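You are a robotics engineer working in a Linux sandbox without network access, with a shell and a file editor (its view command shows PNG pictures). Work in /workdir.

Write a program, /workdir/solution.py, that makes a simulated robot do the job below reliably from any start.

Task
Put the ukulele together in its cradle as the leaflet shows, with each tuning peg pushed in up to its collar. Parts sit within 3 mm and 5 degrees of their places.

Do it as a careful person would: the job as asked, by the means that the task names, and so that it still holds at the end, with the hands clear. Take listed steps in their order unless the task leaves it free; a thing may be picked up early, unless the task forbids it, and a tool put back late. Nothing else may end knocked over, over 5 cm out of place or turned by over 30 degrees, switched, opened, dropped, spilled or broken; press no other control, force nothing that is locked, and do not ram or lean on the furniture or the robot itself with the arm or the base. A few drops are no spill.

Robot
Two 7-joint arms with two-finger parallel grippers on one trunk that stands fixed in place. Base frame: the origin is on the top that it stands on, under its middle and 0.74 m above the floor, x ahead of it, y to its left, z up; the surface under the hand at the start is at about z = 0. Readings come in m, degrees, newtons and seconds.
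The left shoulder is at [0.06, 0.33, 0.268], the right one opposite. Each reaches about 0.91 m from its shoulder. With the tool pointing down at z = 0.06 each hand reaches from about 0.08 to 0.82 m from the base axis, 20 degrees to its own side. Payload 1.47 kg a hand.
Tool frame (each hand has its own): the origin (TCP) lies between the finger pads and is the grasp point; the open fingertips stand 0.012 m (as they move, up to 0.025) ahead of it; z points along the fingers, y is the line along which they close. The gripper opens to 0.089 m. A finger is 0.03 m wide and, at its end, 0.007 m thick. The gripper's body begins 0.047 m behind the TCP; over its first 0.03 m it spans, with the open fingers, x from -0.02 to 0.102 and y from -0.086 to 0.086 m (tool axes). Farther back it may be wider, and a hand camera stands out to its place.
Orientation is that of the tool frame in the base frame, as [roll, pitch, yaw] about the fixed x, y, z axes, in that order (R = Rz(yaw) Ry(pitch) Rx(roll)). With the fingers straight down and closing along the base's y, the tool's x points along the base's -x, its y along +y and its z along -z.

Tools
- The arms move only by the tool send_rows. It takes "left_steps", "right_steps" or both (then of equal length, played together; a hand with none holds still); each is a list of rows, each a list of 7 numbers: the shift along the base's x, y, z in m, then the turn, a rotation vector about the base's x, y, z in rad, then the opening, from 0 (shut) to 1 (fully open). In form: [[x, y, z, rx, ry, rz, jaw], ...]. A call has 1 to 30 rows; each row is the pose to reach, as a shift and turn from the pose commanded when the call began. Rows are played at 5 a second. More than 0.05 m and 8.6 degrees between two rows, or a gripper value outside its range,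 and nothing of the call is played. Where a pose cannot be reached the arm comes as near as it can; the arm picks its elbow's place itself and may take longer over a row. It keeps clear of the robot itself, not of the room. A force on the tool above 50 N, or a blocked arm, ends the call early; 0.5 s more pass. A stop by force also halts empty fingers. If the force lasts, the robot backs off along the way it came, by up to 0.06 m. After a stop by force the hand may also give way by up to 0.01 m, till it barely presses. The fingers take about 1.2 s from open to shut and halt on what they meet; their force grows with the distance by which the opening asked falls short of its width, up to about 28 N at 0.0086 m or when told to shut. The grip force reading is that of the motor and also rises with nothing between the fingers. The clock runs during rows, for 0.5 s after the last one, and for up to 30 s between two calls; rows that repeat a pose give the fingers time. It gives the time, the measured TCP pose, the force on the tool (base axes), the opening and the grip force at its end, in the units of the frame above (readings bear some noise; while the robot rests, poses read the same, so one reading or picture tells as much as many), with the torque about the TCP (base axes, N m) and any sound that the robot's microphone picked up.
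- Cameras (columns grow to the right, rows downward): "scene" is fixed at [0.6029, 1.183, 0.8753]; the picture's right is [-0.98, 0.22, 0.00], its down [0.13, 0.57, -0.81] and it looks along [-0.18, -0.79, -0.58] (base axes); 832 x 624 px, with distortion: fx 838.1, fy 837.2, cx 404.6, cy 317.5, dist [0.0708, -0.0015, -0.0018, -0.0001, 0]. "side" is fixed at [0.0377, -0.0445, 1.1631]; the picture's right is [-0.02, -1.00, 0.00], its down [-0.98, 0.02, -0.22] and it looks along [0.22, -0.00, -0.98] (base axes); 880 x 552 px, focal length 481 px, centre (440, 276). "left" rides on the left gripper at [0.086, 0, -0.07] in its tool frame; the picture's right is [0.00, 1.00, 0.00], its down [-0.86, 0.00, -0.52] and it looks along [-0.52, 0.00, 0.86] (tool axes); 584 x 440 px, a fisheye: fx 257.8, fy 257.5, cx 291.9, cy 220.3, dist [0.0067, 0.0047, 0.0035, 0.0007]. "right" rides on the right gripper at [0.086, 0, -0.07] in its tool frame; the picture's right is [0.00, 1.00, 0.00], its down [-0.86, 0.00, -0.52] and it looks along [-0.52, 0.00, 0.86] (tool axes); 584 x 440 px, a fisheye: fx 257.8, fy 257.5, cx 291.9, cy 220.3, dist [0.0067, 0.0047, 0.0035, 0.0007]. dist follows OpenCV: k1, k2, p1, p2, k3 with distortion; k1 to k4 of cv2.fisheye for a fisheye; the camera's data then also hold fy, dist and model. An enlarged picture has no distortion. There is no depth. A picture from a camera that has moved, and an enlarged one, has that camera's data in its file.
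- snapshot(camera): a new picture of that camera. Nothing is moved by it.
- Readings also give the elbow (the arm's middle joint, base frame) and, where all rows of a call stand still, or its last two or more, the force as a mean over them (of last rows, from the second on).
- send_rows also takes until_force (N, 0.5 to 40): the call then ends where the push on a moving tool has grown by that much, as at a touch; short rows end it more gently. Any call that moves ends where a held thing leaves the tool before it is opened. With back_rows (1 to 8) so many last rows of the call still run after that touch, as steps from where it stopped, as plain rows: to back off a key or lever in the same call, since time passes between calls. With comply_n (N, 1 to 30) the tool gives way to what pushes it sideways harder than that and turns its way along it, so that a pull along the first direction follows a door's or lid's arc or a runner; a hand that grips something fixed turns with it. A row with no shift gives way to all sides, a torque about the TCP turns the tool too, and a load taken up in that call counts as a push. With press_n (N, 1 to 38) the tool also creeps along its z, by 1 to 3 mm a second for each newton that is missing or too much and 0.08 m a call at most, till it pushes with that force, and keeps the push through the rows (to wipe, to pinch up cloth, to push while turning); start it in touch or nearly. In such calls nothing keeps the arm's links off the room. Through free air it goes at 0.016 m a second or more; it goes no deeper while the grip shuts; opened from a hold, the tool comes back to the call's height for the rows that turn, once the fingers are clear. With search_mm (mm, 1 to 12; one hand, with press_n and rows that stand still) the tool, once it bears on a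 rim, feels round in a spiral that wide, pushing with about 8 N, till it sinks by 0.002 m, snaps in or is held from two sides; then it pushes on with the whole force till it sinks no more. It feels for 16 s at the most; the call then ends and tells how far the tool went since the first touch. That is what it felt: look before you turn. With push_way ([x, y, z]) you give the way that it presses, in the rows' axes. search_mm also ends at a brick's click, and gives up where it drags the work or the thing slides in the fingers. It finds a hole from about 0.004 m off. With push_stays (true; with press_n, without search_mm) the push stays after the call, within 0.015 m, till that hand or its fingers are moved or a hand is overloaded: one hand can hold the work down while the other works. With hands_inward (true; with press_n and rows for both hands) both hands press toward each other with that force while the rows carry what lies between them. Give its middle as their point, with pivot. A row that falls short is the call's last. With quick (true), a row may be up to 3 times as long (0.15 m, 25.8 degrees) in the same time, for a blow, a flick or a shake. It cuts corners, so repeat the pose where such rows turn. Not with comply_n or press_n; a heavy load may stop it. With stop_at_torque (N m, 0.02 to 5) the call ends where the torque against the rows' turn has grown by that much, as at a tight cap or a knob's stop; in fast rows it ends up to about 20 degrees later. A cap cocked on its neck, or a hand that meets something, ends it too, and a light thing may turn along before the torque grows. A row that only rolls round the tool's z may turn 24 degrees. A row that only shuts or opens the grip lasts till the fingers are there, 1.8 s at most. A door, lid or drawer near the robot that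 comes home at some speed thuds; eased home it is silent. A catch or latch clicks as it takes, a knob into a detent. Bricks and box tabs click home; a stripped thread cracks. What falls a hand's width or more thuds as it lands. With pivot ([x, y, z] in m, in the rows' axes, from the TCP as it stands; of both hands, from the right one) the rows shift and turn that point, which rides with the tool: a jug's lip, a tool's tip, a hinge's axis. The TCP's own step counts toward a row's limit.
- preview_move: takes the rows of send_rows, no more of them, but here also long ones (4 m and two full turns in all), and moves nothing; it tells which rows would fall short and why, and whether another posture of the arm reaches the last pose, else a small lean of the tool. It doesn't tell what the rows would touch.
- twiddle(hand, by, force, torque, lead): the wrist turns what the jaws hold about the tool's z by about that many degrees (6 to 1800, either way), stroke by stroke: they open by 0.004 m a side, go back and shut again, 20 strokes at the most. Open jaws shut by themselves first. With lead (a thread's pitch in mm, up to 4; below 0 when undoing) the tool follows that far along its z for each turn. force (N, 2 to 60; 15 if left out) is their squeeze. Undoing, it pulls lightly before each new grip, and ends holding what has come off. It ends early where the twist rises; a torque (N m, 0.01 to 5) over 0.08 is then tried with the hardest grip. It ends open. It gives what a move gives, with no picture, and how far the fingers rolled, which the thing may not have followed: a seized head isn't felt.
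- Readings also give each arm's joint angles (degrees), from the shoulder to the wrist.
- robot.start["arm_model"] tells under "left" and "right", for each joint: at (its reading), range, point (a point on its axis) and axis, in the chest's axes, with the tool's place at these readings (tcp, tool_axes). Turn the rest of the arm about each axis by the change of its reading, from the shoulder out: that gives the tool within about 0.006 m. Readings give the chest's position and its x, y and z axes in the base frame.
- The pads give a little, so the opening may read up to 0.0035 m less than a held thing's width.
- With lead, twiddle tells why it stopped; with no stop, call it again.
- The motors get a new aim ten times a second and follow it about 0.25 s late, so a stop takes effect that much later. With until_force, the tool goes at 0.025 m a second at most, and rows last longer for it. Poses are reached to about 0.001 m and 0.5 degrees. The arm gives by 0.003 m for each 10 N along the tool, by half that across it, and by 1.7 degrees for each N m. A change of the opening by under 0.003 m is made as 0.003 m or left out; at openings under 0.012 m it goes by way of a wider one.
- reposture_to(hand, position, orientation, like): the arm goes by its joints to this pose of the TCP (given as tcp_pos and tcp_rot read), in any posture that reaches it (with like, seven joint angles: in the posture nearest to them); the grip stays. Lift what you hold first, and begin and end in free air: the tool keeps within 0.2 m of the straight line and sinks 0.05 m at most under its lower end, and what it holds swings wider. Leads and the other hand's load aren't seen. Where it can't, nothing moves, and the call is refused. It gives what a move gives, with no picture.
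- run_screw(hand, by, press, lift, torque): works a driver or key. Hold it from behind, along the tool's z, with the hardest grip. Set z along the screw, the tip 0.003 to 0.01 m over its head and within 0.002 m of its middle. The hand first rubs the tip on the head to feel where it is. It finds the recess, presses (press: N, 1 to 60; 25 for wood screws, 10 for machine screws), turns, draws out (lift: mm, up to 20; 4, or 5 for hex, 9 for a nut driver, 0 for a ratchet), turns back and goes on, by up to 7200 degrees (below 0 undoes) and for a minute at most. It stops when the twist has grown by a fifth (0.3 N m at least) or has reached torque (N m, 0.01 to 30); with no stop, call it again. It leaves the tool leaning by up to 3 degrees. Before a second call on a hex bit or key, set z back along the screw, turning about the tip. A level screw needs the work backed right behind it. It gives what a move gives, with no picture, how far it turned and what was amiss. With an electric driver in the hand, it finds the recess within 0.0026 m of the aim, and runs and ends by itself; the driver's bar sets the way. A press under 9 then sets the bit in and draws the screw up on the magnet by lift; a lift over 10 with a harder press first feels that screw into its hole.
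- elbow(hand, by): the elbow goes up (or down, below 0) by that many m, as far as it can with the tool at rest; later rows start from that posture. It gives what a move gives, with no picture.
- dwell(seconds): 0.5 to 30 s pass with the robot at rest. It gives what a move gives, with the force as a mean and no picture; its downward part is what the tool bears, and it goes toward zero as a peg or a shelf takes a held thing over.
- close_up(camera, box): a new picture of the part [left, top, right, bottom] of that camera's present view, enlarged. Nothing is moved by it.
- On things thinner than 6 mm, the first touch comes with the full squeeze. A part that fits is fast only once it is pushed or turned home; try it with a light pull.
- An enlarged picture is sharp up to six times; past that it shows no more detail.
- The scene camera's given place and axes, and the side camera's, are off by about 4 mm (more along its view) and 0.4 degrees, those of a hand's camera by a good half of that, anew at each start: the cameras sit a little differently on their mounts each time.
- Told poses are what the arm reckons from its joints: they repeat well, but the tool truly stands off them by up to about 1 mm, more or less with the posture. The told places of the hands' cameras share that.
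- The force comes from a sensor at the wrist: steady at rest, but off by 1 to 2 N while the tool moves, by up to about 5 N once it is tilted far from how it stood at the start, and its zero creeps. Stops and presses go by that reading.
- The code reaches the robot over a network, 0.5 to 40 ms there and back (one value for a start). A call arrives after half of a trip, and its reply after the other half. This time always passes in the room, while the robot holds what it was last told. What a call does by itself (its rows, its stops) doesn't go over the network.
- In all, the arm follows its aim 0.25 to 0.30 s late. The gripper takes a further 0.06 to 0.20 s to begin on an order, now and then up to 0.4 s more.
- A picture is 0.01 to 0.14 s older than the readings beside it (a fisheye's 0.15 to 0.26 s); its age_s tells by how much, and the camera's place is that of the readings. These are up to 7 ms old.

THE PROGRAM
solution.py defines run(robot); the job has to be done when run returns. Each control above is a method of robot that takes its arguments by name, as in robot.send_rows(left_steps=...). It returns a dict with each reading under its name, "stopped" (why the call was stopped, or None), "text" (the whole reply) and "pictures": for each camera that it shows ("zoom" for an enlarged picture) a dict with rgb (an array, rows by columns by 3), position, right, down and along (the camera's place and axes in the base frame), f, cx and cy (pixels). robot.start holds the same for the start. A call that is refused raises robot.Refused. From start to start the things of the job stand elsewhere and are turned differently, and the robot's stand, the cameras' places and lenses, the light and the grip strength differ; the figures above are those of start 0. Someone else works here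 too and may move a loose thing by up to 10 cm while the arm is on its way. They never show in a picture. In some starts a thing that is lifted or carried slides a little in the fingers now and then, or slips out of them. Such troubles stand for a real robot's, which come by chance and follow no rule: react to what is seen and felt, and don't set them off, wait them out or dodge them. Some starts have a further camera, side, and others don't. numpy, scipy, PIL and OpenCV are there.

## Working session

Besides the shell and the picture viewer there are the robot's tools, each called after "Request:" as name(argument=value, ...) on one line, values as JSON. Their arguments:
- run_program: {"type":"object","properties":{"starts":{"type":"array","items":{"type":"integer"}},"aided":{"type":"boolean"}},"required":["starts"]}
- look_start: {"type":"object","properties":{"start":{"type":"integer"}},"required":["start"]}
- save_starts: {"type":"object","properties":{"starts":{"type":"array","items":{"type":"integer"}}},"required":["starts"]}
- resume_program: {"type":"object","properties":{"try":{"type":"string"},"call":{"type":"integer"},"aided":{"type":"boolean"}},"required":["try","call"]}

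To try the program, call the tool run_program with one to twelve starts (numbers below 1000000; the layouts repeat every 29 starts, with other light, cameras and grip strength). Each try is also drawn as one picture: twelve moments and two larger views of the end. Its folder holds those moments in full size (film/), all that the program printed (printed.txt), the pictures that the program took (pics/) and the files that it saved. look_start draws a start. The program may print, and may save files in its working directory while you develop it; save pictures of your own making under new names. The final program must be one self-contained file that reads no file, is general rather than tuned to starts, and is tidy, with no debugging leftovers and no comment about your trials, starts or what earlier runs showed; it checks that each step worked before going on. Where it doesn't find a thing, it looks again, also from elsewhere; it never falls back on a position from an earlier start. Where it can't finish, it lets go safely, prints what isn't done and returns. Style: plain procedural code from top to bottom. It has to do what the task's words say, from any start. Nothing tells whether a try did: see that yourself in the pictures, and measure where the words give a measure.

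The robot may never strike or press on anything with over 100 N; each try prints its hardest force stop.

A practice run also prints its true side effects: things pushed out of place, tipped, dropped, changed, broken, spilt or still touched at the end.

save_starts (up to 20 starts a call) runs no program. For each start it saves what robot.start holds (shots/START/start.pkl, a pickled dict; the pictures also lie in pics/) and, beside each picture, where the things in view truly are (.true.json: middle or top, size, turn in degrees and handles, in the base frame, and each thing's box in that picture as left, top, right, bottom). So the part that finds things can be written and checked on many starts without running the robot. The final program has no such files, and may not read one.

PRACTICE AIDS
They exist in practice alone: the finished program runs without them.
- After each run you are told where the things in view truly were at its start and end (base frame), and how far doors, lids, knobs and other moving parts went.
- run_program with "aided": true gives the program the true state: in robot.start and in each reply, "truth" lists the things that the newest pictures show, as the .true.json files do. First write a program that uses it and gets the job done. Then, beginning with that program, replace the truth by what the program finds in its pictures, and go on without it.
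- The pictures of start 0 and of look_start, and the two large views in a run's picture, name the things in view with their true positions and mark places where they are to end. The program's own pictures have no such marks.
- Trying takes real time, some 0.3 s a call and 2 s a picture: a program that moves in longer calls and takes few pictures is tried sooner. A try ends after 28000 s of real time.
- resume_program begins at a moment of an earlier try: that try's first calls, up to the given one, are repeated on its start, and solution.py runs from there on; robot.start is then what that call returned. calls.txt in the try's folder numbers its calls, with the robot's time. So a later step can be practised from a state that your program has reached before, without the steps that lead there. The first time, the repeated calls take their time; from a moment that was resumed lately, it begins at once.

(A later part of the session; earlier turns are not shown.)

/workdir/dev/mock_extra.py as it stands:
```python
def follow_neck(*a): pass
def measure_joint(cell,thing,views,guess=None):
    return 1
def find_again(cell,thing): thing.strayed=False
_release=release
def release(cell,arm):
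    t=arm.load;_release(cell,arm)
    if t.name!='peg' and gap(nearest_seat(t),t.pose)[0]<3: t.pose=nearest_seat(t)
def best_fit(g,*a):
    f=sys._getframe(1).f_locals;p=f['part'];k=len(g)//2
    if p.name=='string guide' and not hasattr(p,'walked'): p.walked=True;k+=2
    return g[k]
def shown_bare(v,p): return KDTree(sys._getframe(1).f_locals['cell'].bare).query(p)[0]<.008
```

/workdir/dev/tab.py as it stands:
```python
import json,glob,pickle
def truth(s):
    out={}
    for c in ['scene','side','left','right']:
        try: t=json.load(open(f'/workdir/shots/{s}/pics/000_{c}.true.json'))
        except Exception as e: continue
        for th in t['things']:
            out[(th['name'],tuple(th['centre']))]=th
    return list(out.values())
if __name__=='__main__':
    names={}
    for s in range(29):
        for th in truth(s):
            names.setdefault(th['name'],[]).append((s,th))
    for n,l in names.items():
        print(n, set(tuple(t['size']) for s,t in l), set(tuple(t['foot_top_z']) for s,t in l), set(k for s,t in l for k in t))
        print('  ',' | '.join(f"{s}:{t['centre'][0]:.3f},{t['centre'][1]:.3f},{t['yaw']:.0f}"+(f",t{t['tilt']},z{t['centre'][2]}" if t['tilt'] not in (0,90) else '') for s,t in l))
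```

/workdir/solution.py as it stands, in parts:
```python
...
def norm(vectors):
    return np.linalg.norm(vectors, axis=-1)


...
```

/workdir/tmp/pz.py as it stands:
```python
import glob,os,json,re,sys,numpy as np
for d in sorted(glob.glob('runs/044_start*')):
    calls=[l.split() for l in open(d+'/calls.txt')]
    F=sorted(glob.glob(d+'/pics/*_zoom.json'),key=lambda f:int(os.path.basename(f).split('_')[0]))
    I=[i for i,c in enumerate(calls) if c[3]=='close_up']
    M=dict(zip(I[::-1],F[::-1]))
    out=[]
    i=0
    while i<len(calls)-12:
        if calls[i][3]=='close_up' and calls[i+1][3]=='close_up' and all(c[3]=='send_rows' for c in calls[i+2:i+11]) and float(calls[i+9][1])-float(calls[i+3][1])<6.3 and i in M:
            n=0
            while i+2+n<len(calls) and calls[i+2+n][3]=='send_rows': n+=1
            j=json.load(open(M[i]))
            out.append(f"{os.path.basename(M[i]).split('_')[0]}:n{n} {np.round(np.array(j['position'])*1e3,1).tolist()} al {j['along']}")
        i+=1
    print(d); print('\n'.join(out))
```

```bash
cd /workdir; grep -n "squeeze" -A3 dev/mock.py | head -12; cp solution.py tmp/final_045.py; rm -rf tmp/src_045; cp -r src tmp/src_045; python3 -c "import ast;ast.parse(open('solution.py').read())"; grep -c dbg solution.py; sed -n 2244,2308p solution.py
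```

```text
76:def squeeze(cell,arms,peg,distance,most,post=None): glide(cell,arms[0],shift(*way_in(peg)*min(distance,still_out(peg))*MM)@arms[0].aim)
77-def sight_seat(*a,**k): pass
78-_set_jaw=set_jaw
79-def set_jaw(cell,arm,opening):
0


def squeeze(cell, arms, peg, distance, most, post=None):
    """Push a peg in by a distance (mm), or till it is home, while the other hand bears the push instead of the cradle.

    The arms give way like springs, so both are steered by their readings and unwound together afterwards.
    If the backing hand has a post, the hands first carry the headstock till it stands there. Gives the last push (N).
    """
    push, starts, rests = np.r_[way_in(peg), 0, 0, 0], [arm.aim for arm in arms], [arm.force for arm in arms]
    aims, yielded, out, slack, station, sliding = starts, np.zeros((2, 6)), still_out(peg), 0, 0, peg.hardest_push
    for _ in range(70):
        gone = np.array([step_between(start, arm.tool) for start, arm in zip(starts, arms)])
        felt = np.pad(np.subtract([arm.force for arm in arms], rests), ((0, 0), (0, 3)))
        closed, force, backing = (gone[0] - gone[1]) @ push / MM, -felt[0] @ push, felt[1] @ push
        slack = min(closed, 6) if min(force - 2, backing - 1) < 0 else slack
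        sliding = max(sliding, force) if closed - slack < out - 1.5 else sliding
        peg.hardest_push = max(peg.hardest_push, force)
        if closed - slack > distance or force > min(most, sliding + 6):
            break
        give = 0.4 * np.clip(beyond(force - backing, 0.7), *both(3.5)) * (abs(station) < 8)
        station -= give
        yielded = np.clip(yielded + 0.2 * MM * beyond(felt - np.outer(felt @ push, push), 1.2), *both(1.5 * MM))
        wanted = np.outer([closed + station, station], push * MM) + yielded
        steps = np.outer([1.4 - give, -0.4], push * MM) + 0.6 * (wanted - gone)
        aims = list(map(nudged, aims, steps))
        if send(cell, arms[0], *[np.outer([0.5, 1], step) for step in steps]):
            aims, post = [arm.tool for arm in arms], None
            break
    shares = np.minimum(np.arange(1, 13) / 10, 1)
    if post is not None:
        step = np.clip(step_between(arms[1].tool, post), *both(spread((6, 6, 0), 0)))
        aims = [nudged(aim, step) for aim in aims]
        send(cell, arms[0], np.outer(shares, step), np.outer(shares, step))
    send(cell, arms[0], *[np.outer(shares, step_between(aim, arm.tool)) for aim, arm in zip(aims, arms)])
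    return force


def start_peg(cell, arms, peg):
    """Push the held peg part of the way in; the fingers' grip is too weak for the rest.

    A peg that meets the rim of its hole would buckle in the fingers if forced: it is tried a little to each side first.
    """
    arm, backer = arms
    move(cell, arm, tool_at(arm, peg.depth + 8), 8)
    stand_against(cell, backer, peg, far_faces(cell, peg), [arm.joints, arm.goal.joints])
    sight_seat(cell, arms, peg)
    first_hold = arm.hold
    for _ in range(6):
        rounds, probe = divmod(peg.blocked, len(PROBES))
        if not started(peg):
            move(cell, arm, tool_at(arm, peg.depth + 3), 3)
            sight_seat(cell, arms, peg)
            aside = PROBES[probe] @ np.array([np.cross(UP, way_in(peg)), UP])
            glide(cell, arm, shift(*aside) @ tool_at(arm, peg.depth), 1)
        most = min(16 + 3 * rounds, 25)
        force = squeeze(cell, arms, peg, 7, most)
        sight_seat(cell, arms, peg)
        peg.blocked += int(force > most and not started(peg))
        if still_out(peg) < 15 or gap(first_hold, arm.hold)[0] > 3:
            break
    if not started(peg):
        raise RuntimeError("the peg does not go in")


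def press_home(cell, arms, peg):
```

Request:
run_program(starts=[403,406])

```text
start 403: the program ran to its end; ended at 2608 s after 1636 calls; force stops 0; side effects: none; picture: runs/045_start403/film.png
truly, at the start (base frame, m): spruce brace middle [0.179, -0.479, 0.008], turned -81.0 degrees; ukulele neck middle [0.499, -0.216, 0.028], turned -93.0 degrees; spruce soundboard middle [0.354, 0.428, 0.021], turned -103.0 degrees; rosette ring middle [0.176, -0.327, 0.006], turned -51.0 degrees; ukulele bridge middle [0.166, -0.207, 0.005], turned 35.0 degrees; fretboard middle [0.477, 0.157, 0.017], turned -88.0 degrees; white saddle middle [0.348, -0.217, 0.008], turned 69.0 degrees; black string guide middle [0.4, -0.115, 0.008], turned -152.0 degrees; tuning peg middle [0.314, -0.382, 0.02], turned -90.0 degrees; tuning peg middle [0.389, -0.393, 0.015], turned -90.0 degrees; tuning peg middle [0.314, -0.423, 0.014], turned -92.0 degrees; tuning peg middle [0.394, -0.438, 0.02], turned -90.0 degrees; leaflet middle [0.66, -0.035, 0.133], turned -89.0 degrees; ukulele body middle [0.32, 0.13, 0.034], turned -90.0 degrees
truly, at the end (base frame, m): spruce brace middle [0.321, 0.151, 0.052], turned -90.0 degrees; ukulele neck middle [0.32, -0.127, 0.044], turned -90.0 degrees; spruce soundboard middle [0.321, 0.131, 0.062], turned -90.0 degrees; rosette ring middle [0.321, 0.086, 0.061], turned -94.0 degrees; ukulele bridge middle [0.32, 0.183, 0.068], turned 89.0 degrees; fretboard middle [0.32, -0.061, 0.066], turned -90.0 degrees; white saddle middle [0.32, 0.183, 0.074], turned 90.0 degrees; black string guide middle [0.321, -0.166, 0.065], turned 90.0 degrees; tuning peg middle [0.291, -0.252, 0.048], turned -90.0 degrees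; tuning peg middle [0.349, -0.252, 0.048], turned 90.0 degrees; tuning peg middle [0.349, -0.207, 0.048], turned 90.0 degrees; tuning peg middle [0.291, -0.207, 0.048], turned -90.0 degrees
The ukulele is assembled.

start 406: the program ran to its end; ended at 2384 s after 1525 calls; force stops 0; side effects: none; picture: runs/045_start406/film.png
truly, at the start (base frame, m): spruce brace middle [0.685, -0.192, 0.008], turned -144.0 degrees; ukulele neck middle [0.475, -0.097, 0.03], turned -90.0 degrees; spruce soundboard middle [0.273, 0.451, 0.022], turned 96.0 degrees; rosette ring middle [0.186, -0.296, 0.006], turned 147.0 degrees; ukulele bridge middle [0.288, -0.179, 0.005], turned -45.0 degrees; fretboard middle [0.48, 0.209, 0.017], turned -90.0 degrees; white saddle middle [0.095, 0.086, 0.008], turned -119.0 degrees; black string guide middle [0.126, -0.068, 0.008], turned 131.0 degrees; tuning peg middle [0.317, -0.348, 0.011], turned -85.0 degrees; tuning peg middle [0.394, -0.332, 0.02], turned -90.0 degrees; tuning peg middle [0.314, -0.389, 0.02], turned -87.0 degrees; tuning peg middle [0.394, -0.388, 0.02], turned -90.0 degrees; ukulele body middle [0.32, 0.18, 0.034], turned -90.0 degrees; leaflet middle [0.617, 0.118, 0.133], turned -90.0 degrees
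truly, at the end (base frame, m): spruce brace middle [0.32, 0.201, 0.052], turned 90.0 degrees; ukulele neck middle [0.321, -0.076, 0.044], turned -90.0 degrees; spruce soundboard middle [0.321, 0.181, 0.062], turned -90.0 degrees; rosette ring middle [0.321, 0.136, 0.061], turned 65.0 degrees; ukulele bridge middle [0.32, 0.233, 0.068], turned -89.0 degrees; fretboard middle [0.321, -0.01, 0.066], turned -90.0 degrees; white saddle middle [0.321, 0.233, 0.074], turned 91.0 degrees; black string guide middle [0.321, -0.115, 0.065], turned 90.0 degrees; tuning peg middle [0.35, -0.201, 0.048], turned 90.0 degrees; tuning peg middle [0.35, -0.156, 0.048], turned 90.0 degrees; tuning peg middle [0.292, -0.201, 0.048], turned -90.0 degrees; tuning peg middle [0.292, -0.156, 0.048], turned -90.0 degrees
The ukulele is assembled.
```

```bash
cd /workdir; sed -i "s/044_start\*/045_start*/" tmp/pz.py; python3 tmp/pz.py
```

```text
runs/045_start403
452:n13 [404.4, 21.1, 135.1] al [-0.5713, 0.4345, -0.6963]
901:n13 [325.0, -207.1, 143.6] al [-0.4873, -0.011, -0.8732]
916:n11 [338.3, -208.4, 143.5] al [-0.4883, -0.0025, -0.8726]
1089:n11 [180.2, -250.4, 157.0] al [0.2855, -0.0257, -0.958]
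1105:n16 [188.9, -253.2, 157.5] al [0.2954, -0.0037, -0.9554]
1123:n10 [193.9, -252.5, 156.8] al [0.295, -0.0066, -0.9554]
1263:n15 [487.0, -206.6, 140.6] al [-0.5181, -0.004, -0.8554]
1280:n15 [475.4, -207.3, 140.9] al [-0.5186, 0.0053, -0.8549]
1425:n9 [484.0, -253.4, 139.9] al [-0.5285, 0.0082, -0.8488]
1436:n9 [472.5, -253.6, 139.8] al [-0.5244, 0.0028, -0.8515]
1626:n24 [394.7, 127.0, 158.0] al [-0.4537, -0.2565, -0.8535]
runs/045_start406
511:n18 [395.6, 76.5, 157.2] al [-0.4047, 0.3202, -0.8565]
921:n15 [156.3, -154.7, 139.6] al [0.5188, -0.0107, -0.8549]
939:n11 [171.8, -155.1, 140.2] al [0.517, -0.0078, -0.8559]
1078:n14 [160.8, -197.2, 140.2] al [0.5126, -0.031, -0.8581]
1095:n11 [173.7, -198.1, 140.2] al [0.5124, -0.0292, -0.8583]
1213:n13 [485.3, -156.4, 142.3] al [-0.5123, 0.0089, -0.8588]
1228:n11 [469.0, -155.8, 143.5] al [-0.5009, 0.005, -0.8655]
1422:n15 [491.8, -200.6, 141.4] al [-0.515, -0.0035, -0.8572]
1439:n12 [477.5, -201.2, 141.3] al [-0.5171, 0.0034, -0.8558]
```

View /workdir/runs/045_start403/film.png

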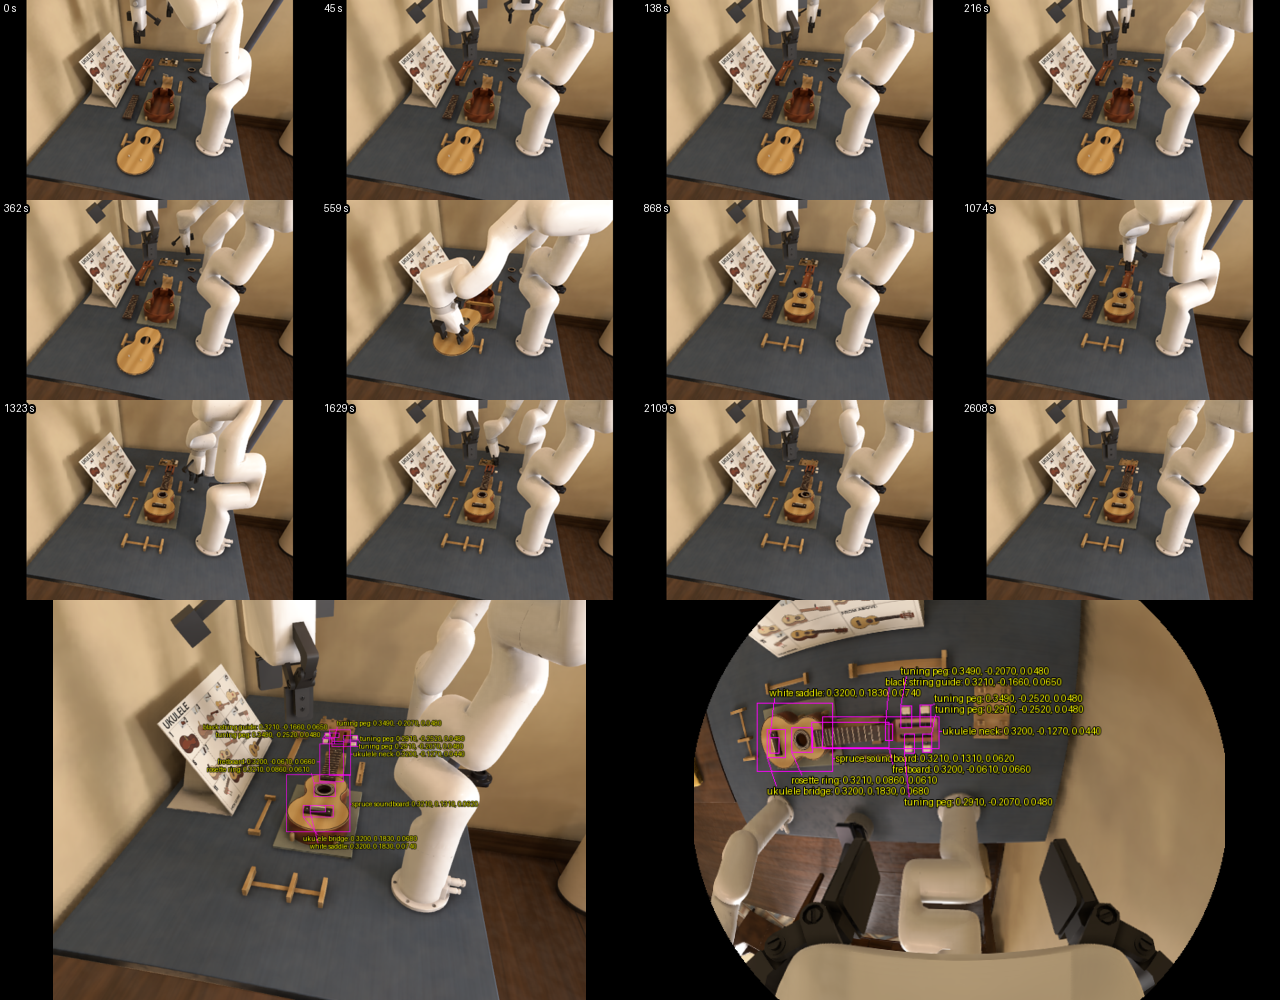

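```bash
cd /workdir; for d in runs/044_* runs/045_*; do echo $d $(stat -c %y $d/solution.py | cut -c12-19) $(stat -c %y $d/film.png | cut -c12-19) $(ls -tr $d/pics | head -1 | xargs -I{} stat -c %y $d/pics/{} | cut -c12-19); done; md5sum solution.py tmp/final_045.py; pgrep -fa python | head
```

```text
runs/044_start400 02:20:56 00:00:00 00:00:00
runs/044_start401 02:21:14 00:00:00 00:00:00
runs/044_start402 02:21:13 00:00:00 00:00:00
runs/044_start403 02:20:56 00:00:00 00:00:00
runs/044_start404 02:20:57 00:00:00 00:00:00
runs/044_start405 02:20:57 00:00:00 00:00:00
runs/045_start403 03:31:45 00:00:00 00:00:00
runs/045_start406 03:31:45 00:00:00 00:00:00
f5c35f9a328e8d79d8d5f68c1a74000a  solution.py
f5c35f9a328e8d79d8d5f68c1a74000a  tmp/final_045.py
```

Request:
run_program(starts=[407,408,409,410,411,412])

```text
start 407: the program ran to its end; ended at 2097 s after 1375 calls; force stops 0; side effects: none; picture: runs/046_start407/film.png
truly, at the start (base frame, m): spruce brace middle [0.12, -0.221, 0.008], turned -90.0 degrees; ukulele neck middle [0.425, -0.147, 0.03], turned -90.0 degrees; spruce soundboard middle [0.327, 0.442, 0.02], turned -2.0 degrees; rosette ring middle [0.287, -0.27, 0.006], turned -9.0 degrees; ukulele bridge middle [0.429, -0.336, 0.005], turned -97.0 degrees; fretboard middle [0.43, 0.159, 0.017], turned -90.0 degrees; white saddle middle [0.149, 0.122, 0.002], turned -71.0 degrees; black string guide middle [0.161, -0.364, 0.008], turned -43.0 degrees; tuning peg middle [0.266, -0.382, 0.02], turned -87.0 degrees; tuning peg middle [0.344, -0.382, 0.02], turned -90.0 degrees; tuning peg middle [0.264, -0.438, 0.02], turned -90.0 degrees; tuning peg middle [0.344, -0.438, 0.02], turned -90.0 degrees; leaflet middle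 [0.601, -0.002, 0.133], turned -94.0 degrees; ukulele body middle [0.27, 0.13, 0.034], turned -90.0 degrees
truly, at the end (base frame, m): spruce brace middle [0.27, 0.151, 0.052], turned -90.0 degrees; ukulele neck middle [0.27, -0.126, 0.044], turned -90.0 degrees; spruce soundboard middle [0.269, 0.131, 0.062], turned -90.0 degrees; rosette ring middle [0.269, 0.086, 0.061], turned 40.0 degrees; ukulele bridge middle [0.27, 0.184, 0.068], turned -90.0 degrees; fretboard middle [0.27, -0.06, 0.066], turned -90.0 degrees; white saddle middle [0.27, 0.184, 0.074], turned 90.0 degrees; black string guide middle [0.27, -0.165, 0.065], turned -90.0 degrees; tuning peg middle [0.299, -0.251, 0.048], turned 90.0 degrees; tuning peg middle [0.241, -0.206, 0.048], turned -90.0 degrees; tuning peg middle [0.299, -0.205, 0.048], turned 91.0 degrees; tuning peg middle [0.241, -0.251, 0.048], turned -90.0 degrees
The ukulele is assembled.

start 408: the program ran to its end; ended at 1978 s after 1309 calls; force stops 0; side effects: none; picture: runs/046_start408/film.png
truly, at the start (base frame, m): spruce brace middle [0.138, 0.059, 0.008], turned -173.0 degrees; ukulele neck middle [0.475, -0.097, 0.03], turned -90.0 degrees; spruce soundboard middle [0.369, 0.477, 0.022], turned 123.0 degrees; rosette ring middle [0.344, -0.238, 0.006], turned 64.0 degrees; ukulele bridge middle [0.176, -0.231, 0.005], turned -136.0 degrees; fretboard middle [0.48, 0.209, 0.017], turned -90.0 degrees; white saddle middle [0.346, -0.022, 0.016], turned 89.0 degrees; black string guide middle [0.153, 0.177, 0.008], turned 1.0 degrees; tuning peg middle [0.314, -0.332, 0.02], turned -90.0 degrees; tuning peg middle [0.394, -0.332, 0.02], turned -90.0 degrees; tuning peg middle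 [0.314, -0.388, 0.02], turned -90.0 degrees; tuning peg middle [0.386, -0.374, 0.015], turned -89.0 degrees; ukulele body middle [0.32, 0.18, 0.034], turned -90.0 degrees; leaflet middle [0.66, -0.032, 0.133], turned -89.0 degrees
truly, at the end (base frame, m): spruce brace middle [0.32, 0.201, 0.052], turned -89.0 degrees; ukulele neck middle [0.322, -0.076, 0.044], turned -90.0 degrees; spruce soundboard middle [0.321, 0.181, 0.062], turned -89.0 degrees; rosette ring middle [0.32, 0.136, 0.061], turned 179.0 degrees; ukulele bridge middle [0.32, 0.233, 0.068], turned -89.0 degrees; fretboard middle [0.322, -0.01, 0.066], turned -90.0 degrees; white saddle middle [0.32, 0.233, 0.074], turned 91.0 degrees; black string guide middle [0.322, -0.115, 0.065], turned 91.0 degrees; tuning peg middle [0.294, -0.156, 0.048], turned -90.0 degrees; tuning peg middle [0.294, -0.201, 0.048], turned -90.0 degrees; tuning peg middle [0.351, -0.156, 0.048], turned 90.0 degrees; tuning peg middle [0.351, -0.201, 0.048], turned 90.0 degrees
The ukulele is assembled.

start 409: the program ran to its end; ended at 1941 s after 1286 calls; force stops 0; side effects: none; picture: runs/046_start409/film.png
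truly, at the start (base frame, m): spruce brace middle [0.526, -0.372, 0.008], turned -175.0 degrees; ukulele neck middle [0.475, -0.097, 0.03], turned -90.0 degrees; spruce soundboard middle [0.376, 0.513, 0.018], turned 171.0 degrees; rosette ring middle [0.194, -0.392, 0.006], turned -91.0 degrees; ukulele bridge middle [0.1, 0.121, 0.005], turned 122.0 degrees; fretboard middle [0.48, 0.209, 0.017], turned -90.0 degrees; white saddle middle [0.086, -0.185, 0.008], turned 26.0 degrees; black string guide middle [0.378, -0.172, 0.008], turned -15.0 degrees; tuning peg middle [0.32, -0.345, 0.012], turned -89.0 degrees; tuning peg middle [0.393, -0.345, 0.014], turned -87.0 degrees; tuning peg middle [0.314, -0.388, 0.02], turned -90.0 degrees; tuning peg middle [0.394, -0.388, 0.02], turned -90.0 degrees; leaflet middle [0.634, 0.075, 0.133], turned -88.0 degrees; ukulele body middle [0.32, 0.18, 0.034], turned -90.0 degrees
truly, at the end (base frame, m): spruce brace middle [0.32, 0.2, 0.052], turned 91.0 degrees; ukulele neck middle [0.323, -0.077, 0.044], turned -89.0 degrees; spruce soundboard middle [0.32, 0.18, 0.062], turned -89.0 degrees; rosette ring middle [0.321, 0.136, 0.061], turned -164.0 degrees; ukulele bridge middle [0.32, 0.233, 0.068], turned 90.0 degrees; fretboard middle [0.322, -0.01, 0.066], turned -90.0 degrees; white saddle middle [0.32, 0.233, 0.074], turned -90.0 degrees; black string guide middle [0.323, -0.116, 0.065], turned -89.0 degrees; tuning peg middle [0.353, -0.201, 0.048], turned 91.0 degrees; tuning peg middle [0.352, -0.156, 0.048], turned 91.0 degrees; tuning peg middle [0.295, -0.202, 0.048], turned -90.0 degrees; tuning peg middle [0.294, -0.157, 0.048], turned -90.0 degrees
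The ukulele is assembled.

start 410: the program ran to its end; ended at 2069 s after 1361 calls; force stops 0; side effects: none; picture: runs/046_start410/film.png
truly, at the start (base frame, m): spruce brace middle [0.33, -0.467, 0.008], turned 104.0 degrees; ukulele neck middle [0.475, -0.097, 0.03], turned -90.0 degrees; spruce soundboard middle [0.406, 0.456, 0.022], turned -12.0 degrees; rosette ring middle [0.26, -0.173, 0.006], turned -168.0 degrees; ukulele bridge middle [0.133, 0.093, 0.005], turned 141.0 degrees; fretboard middle [0.48, 0.209, 0.017], turned -90.0 degrees; white saddle middle [0.06, -0.216, 0.008], turned -144.0 degrees; black string guide middle [0.124, -0.112, 0.008], turned -35.0 degrees; tuning peg middle [0.314, -0.332, 0.02], turned -90.0 degrees; tuning peg middle [0.394, -0.332, 0.02], turned -90.0 degrees; tuning peg middle [0.314, -0.388, 0.02], turned -90.0 degrees; tuning peg middle [0.394, -0.388, 0.02], turned -90.0 degrees; leaflet middle [0.635, 0.081, 0.133], turned -87.0 degrees; ukulele body middle [0.32, 0.18, 0.034], turned -90.0 degrees
truly, at the end (base frame, m): spruce brace middle [0.319, 0.201, 0.052], turned -90.0 degrees; ukulele neck middle [0.319, -0.075, 0.044], turned -90.0 degrees; spruce soundboard middle [0.32, 0.182, 0.062], turned -90.0 degrees; rosette ring middle [0.32, 0.137, 0.061], turned 154.0 degrees; ukulele bridge middle [0.319, 0.234, 0.068], turned 90.0 degrees; fretboard middle [0.319, -0.009, 0.066], turned -90.0 degrees; white saddle middle [0.319, 0.234, 0.074], turned 90.0 degrees; black string guide middle [0.32, -0.114, 0.065], turned 90.0 degrees; tuning peg middle [0.29, -0.155, 0.048], turned -90.0 degrees; tuning peg middle [0.29, -0.2, 0.048], turned -90.0 degrees; tuning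 peg middle [0.348, -0.2, 0.048], turned 90.0 degrees; tuning peg middle [0.348, -0.155, 0.048], turned 90.0 degrees
The ukulele is assembled.

start 411: the program ran to its end; ended at 1858 s after 1228 calls; force stops 0; side effects: none; picture: runs/046_start411/film.png
truly, at the start (base frame, m): spruce brace middle [0.173, -0.293, 0.008], turned -6.0 degrees; ukulele neck middle [0.479, -0.209, 0.025], turned -90.0 degrees; spruce soundboard middle [0.405, 0.465, 0.022], turned 160.0 degrees; rosette ring middle [0.303, -0.218, 0.006], turned 175.0 degrees; ukulele bridge middle [0.464, 0.034, 0.005], turned -69.0 degrees; fretboard middle [0.48, 0.209, 0.017], turned -90.0 degrees; white saddle middle [0.113, 0.107, 0.008], turned -42.0 degrees; black string guide middle [0.143, 0.051, 0.008], turned -64.0 degrees; tuning peg middle [0.314, -0.332, 0.02], turned -90.0 degrees; tuning peg middle [0.394, -0.332, 0.02], turned -90.0 degrees; tuning peg middle [0.322, -0.387, 0.02], turned -94.0 degrees; tuning peg middle [0.394, -0.388, 0.02], turned -90.0 degrees; leaflet middle [0.646, -0.024, 0.133], turned -88.0 degrees; ukulele body middle [0.32, 0.18, 0.034], turned -90.0 degrees
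truly, at the end (base frame, m): spruce brace middle [0.319, 0.201, 0.052], turned -90.0 degrees; ukulele neck middle [0.32, -0.076, 0.044], turned -90.0 degrees; spruce soundboard middle [0.32, 0.181, 0.062], turned -90.0 degrees; rosette ring middle [0.32, 0.137, 0.061], turned 134.0 degrees; ukulele bridge middle [0.319, 0.234, 0.068], turned -90.0 degrees; fretboard middle [0.319, -0.009, 0.066], turned -89.0 degrees; white saddle middle [0.32, 0.234, 0.074], turned -90.0 degrees; black string guide middle [0.321, -0.115, 0.065], turned -89.0 degrees; tuning peg middle [0.291, -0.156, 0.048], turned -90.0 degrees; tuning peg middle [0.349, -0.156, 0.048], turned 90.0 degrees; tuning peg middle [0.349, -0.2, 0.048], turned 90.0 degrees; tuning peg middle [0.292, -0.201, 0.048], turned -90.0 degrees
The ukulele is assembled.

start 412: the program ran to its end; ended at 2482 s after 1614 calls; force stops 0; side effects: none; picture: runs/046_start412/film.png
truly, at the start (base frame, m): spruce brace middle [0.32, -0.221, 0.008], turned 47.0 degrees; ukulele neck middle [0.425, -0.147, 0.03], turned -90.0 degrees; spruce soundboard middle [0.3, 0.442, 0.02], turned 16.0 degrees; rosette ring middle [0.53, -0.354, 0.006], turned 14.0 degrees; ukulele bridge middle [0.02, -0.096, 0.005], turned 177.0 degrees; fretboard middle [0.43, 0.159, 0.017], turned -90.0 degrees; white saddle middle [0.105, 0.115, 0.008], turned 177.0 degrees; black string guide middle [0.016, -0.201, 0.008], turned -75.0 degrees; tuning peg middle [0.264, -0.382, 0.02], turned -90.0 degrees; tuning peg middle [0.342, -0.382, 0.02], turned -92.0 degrees; tuning peg middle [0.264, -0.438, 0.02], turned -90.0 degrees; tuning peg middle [0.342, -0.426, 0.015], turned -83.0 degrees; leaflet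 middle [0.596, 0.024, 0.133], turned -85.0 degrees; ukulele body middle [0.27, 0.13, 0.034], turned -90.0 degrees
truly, at the end (base frame, m): spruce brace middle [0.27, 0.15, 0.052], turned -90.0 degrees; ukulele neck middle [0.271, -0.127, 0.044], turned -90.0 degrees; spruce soundboard middle [0.271, 0.13, 0.062], turned -89.0 degrees; rosette ring middle [0.271, 0.085, 0.061], turned 154.0 degrees; ukulele bridge middle [0.271, 0.183, 0.068], turned -89.0 degrees; fretboard middle [0.271, -0.061, 0.066], turned -90.0 degrees; white saddle middle [0.271, 0.183, 0.074], turned -89.0 degrees; black string guide middle [0.271, -0.166, 0.065], turned -90.0 degrees; tuning peg middle [0.299, -0.207, 0.048], turned 90.0 degrees; tuning peg middle [0.242, -0.252, 0.048], turned -90.0 degrees; tuning peg middle [0.242, -0.207, 0.048], turned 90.0 degrees; tuning peg middle [0.299, -0.252, 0.048], turned 90.0 degrees
The ukulele is assembled.
```

```bash
cd /workdir; md5sum solution.py runs/046_start407/solution.py runs/045_start406/solution.py; grep -nE "open\(|pickle|dbg|truth|imwrite" solution.py | head; python3 - <<'E'
import numpy as np,cv2,glob
nominal=dict(brace=.020,neck=-.257,board=0,ros=-.045,bridge=.052,fret=-.191,saddle=.052,guide=-.296)
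E={407:((.27,.13),[(.27,.151),(.27,-.126),(.269,.131),(.269,.086),(.27,.184),(.27,-.06),(.27,.184),(.27,-.165)],[(.299,-.251),(.241,-.206),(.299,-.205),(.241,-.251)]),
408:((.32,.18),[(.32,.201),(.322,-.076),(.321,.181),(.32,.136),(.32,.233),(.322,-.01),(.32,.233),(.322,-.115)],[(.294,-.156),(.294,-.201),(.351,-.156),(.351,-.201)]),
409:((.32,.18),[(.32,.2),(.323,-.077),(.32,.18),(.321,.136),(.32,.233),(.322,-.01),(.32,.233),(.323,-.116)],[(.353,-.201),(.352,-.156),(.295,-.202),(.294,-.157)]),
410:((.32,.18),[(.319,.201),(.319,-.075),(.32,.182),(.32,.137),(.319,.234),(.319,-.009),(.319,.234),(.32,-.114)],[(.29,-.155),(.29,-.2),(.348,-.2),(.348,-.155)]),
411:((.32,.18),[(.319,.201),(.32,-.076),(.32,.181),(.32,.137),(.319,.234),(.319,-.009),(.32,.234),(.321,-.115)],[(.291,-.156),(.349,-.156),(.349,-.2),(.292,-.201)]),
412:((.27,.13),[(.27,.15),(.271,-.127),(.271,.13),(.271,.085),(.271,.183),(.271,-.061),(.271,.183),(.271,-.166)],[(.299,-.207),(.242,-.252),(.242,-.207),(.299,-.252)])}
for s,(b,P,G) in E.items():
    b=np.array(b);A=np.array(P+G)-b
    N=np.array([(0,y) for y in nominal.values()]+[(.0288*np.sign(g[0]-b[0]),-.336 if g[1]-b[1]>-.36 else -.381) for g in G])
    a,n=A-A.mean(0),N-N.mean(0);t=np.arctan2((n[:,0]*a[:,1]-n[:,1]*a[:,0]).sum(),(n*a).sum());R=np.array([[np.cos(t),-np.sin(t)],[np.sin(t),np.cos(t)]])
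    print(s,'worst vs cradle %.1f mm, vs instrument %.1f mm, turn %.2f deg'%(np.linalg.norm(A-N,axis=1).max()*1e3,np.linalg.norm(a-n@R.T,axis=1).max()*1e3,np.degrees(t)))
ims=[cv2.resize(cv2.imread(sorted(glob.glob(f'runs/046_start{s}/film/*.png'))[-1]),(600,450)) for s in E]
cv2.imwrite('tmp/end46.png',np.vstack([np.hstack(ims[:3]),np.hstack(ims[3:])]))
E
sed -i "s/045_start\*/046_start*/" tmp/pz.py; python3 tmp/pz.py | awk '{printf "%s ", $1} END{print ""}'
```

```text
f5c35f9a328e8d79d8d5f68c1a74000a  solution.py
f5c35f9a328e8d79d8d5f68c1a74000a  runs/046_start407/solution.py
f5c35f9a328e8d79d8d5f68c1a74000a  runs/045_start406/solution.py
407 worst vs cradle 2.0 mm, vs instrument 1.1 mm, turn 0.05 deg
408 worst vs cradle 2.8 mm, vs instrument 1.0 mm, turn 0.34 deg
409 worst vs cradle 4.2 mm, vs instrument 1.1 mm, turn 0.52 deg
410 worst vs cradle 2.2 mm, vs instrument 0.9 mm, turn -0.03 deg
411 worst vs cradle 2.2 mm, vs instrument 1.3 mm, turn 0.12 deg
412 worst vs cradle 1.4 mm, vs instrument 1.2 mm, turn -0.03 deg
runs/046_start407 773:n11 787:n14 951:n17 971:n15 1136:n10 1288:n12 1302:n10 runs/046_start408 455:n18 720:n18 741:n14 898:n12 912:n9 1024:n13 1039:n13 1192:n18 1212:n16 runs/046_start409 453:n14 742:n14 758:n14 899:n15 1045:n12 1059:n12 1171:n16 1189:n15 runs/046_start410 375:n32 698:n15 715:n12 856:n16 874:n13 988:n15 1005:n13 1113:n15 1130:n14 1333:n32 runs/046_start411 708:n16 726:n10 863:n14 880:n11 1001:n13 1016:n10 1121:n12 runs/046_start412 484:n9 900:n13 918:n19 940:n16 1102:n16 1120:n14 1281:n15 1298:n12 1508:n17 1527:n17 
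```

View /workdir/tmp/end46.png

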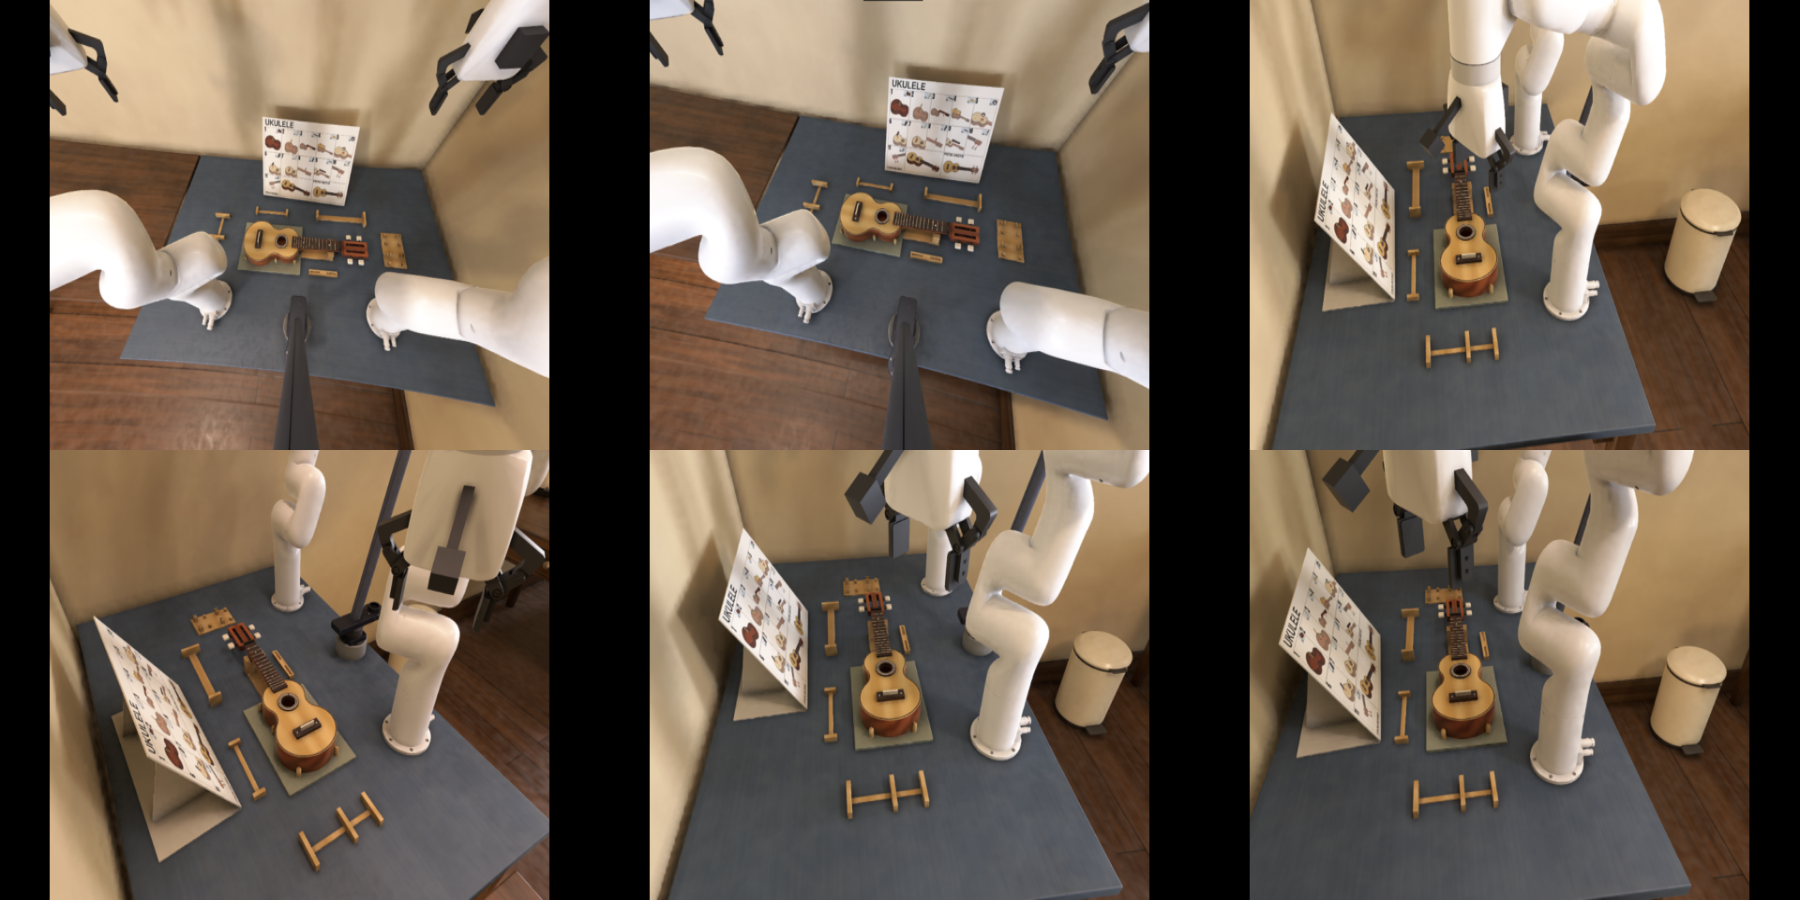

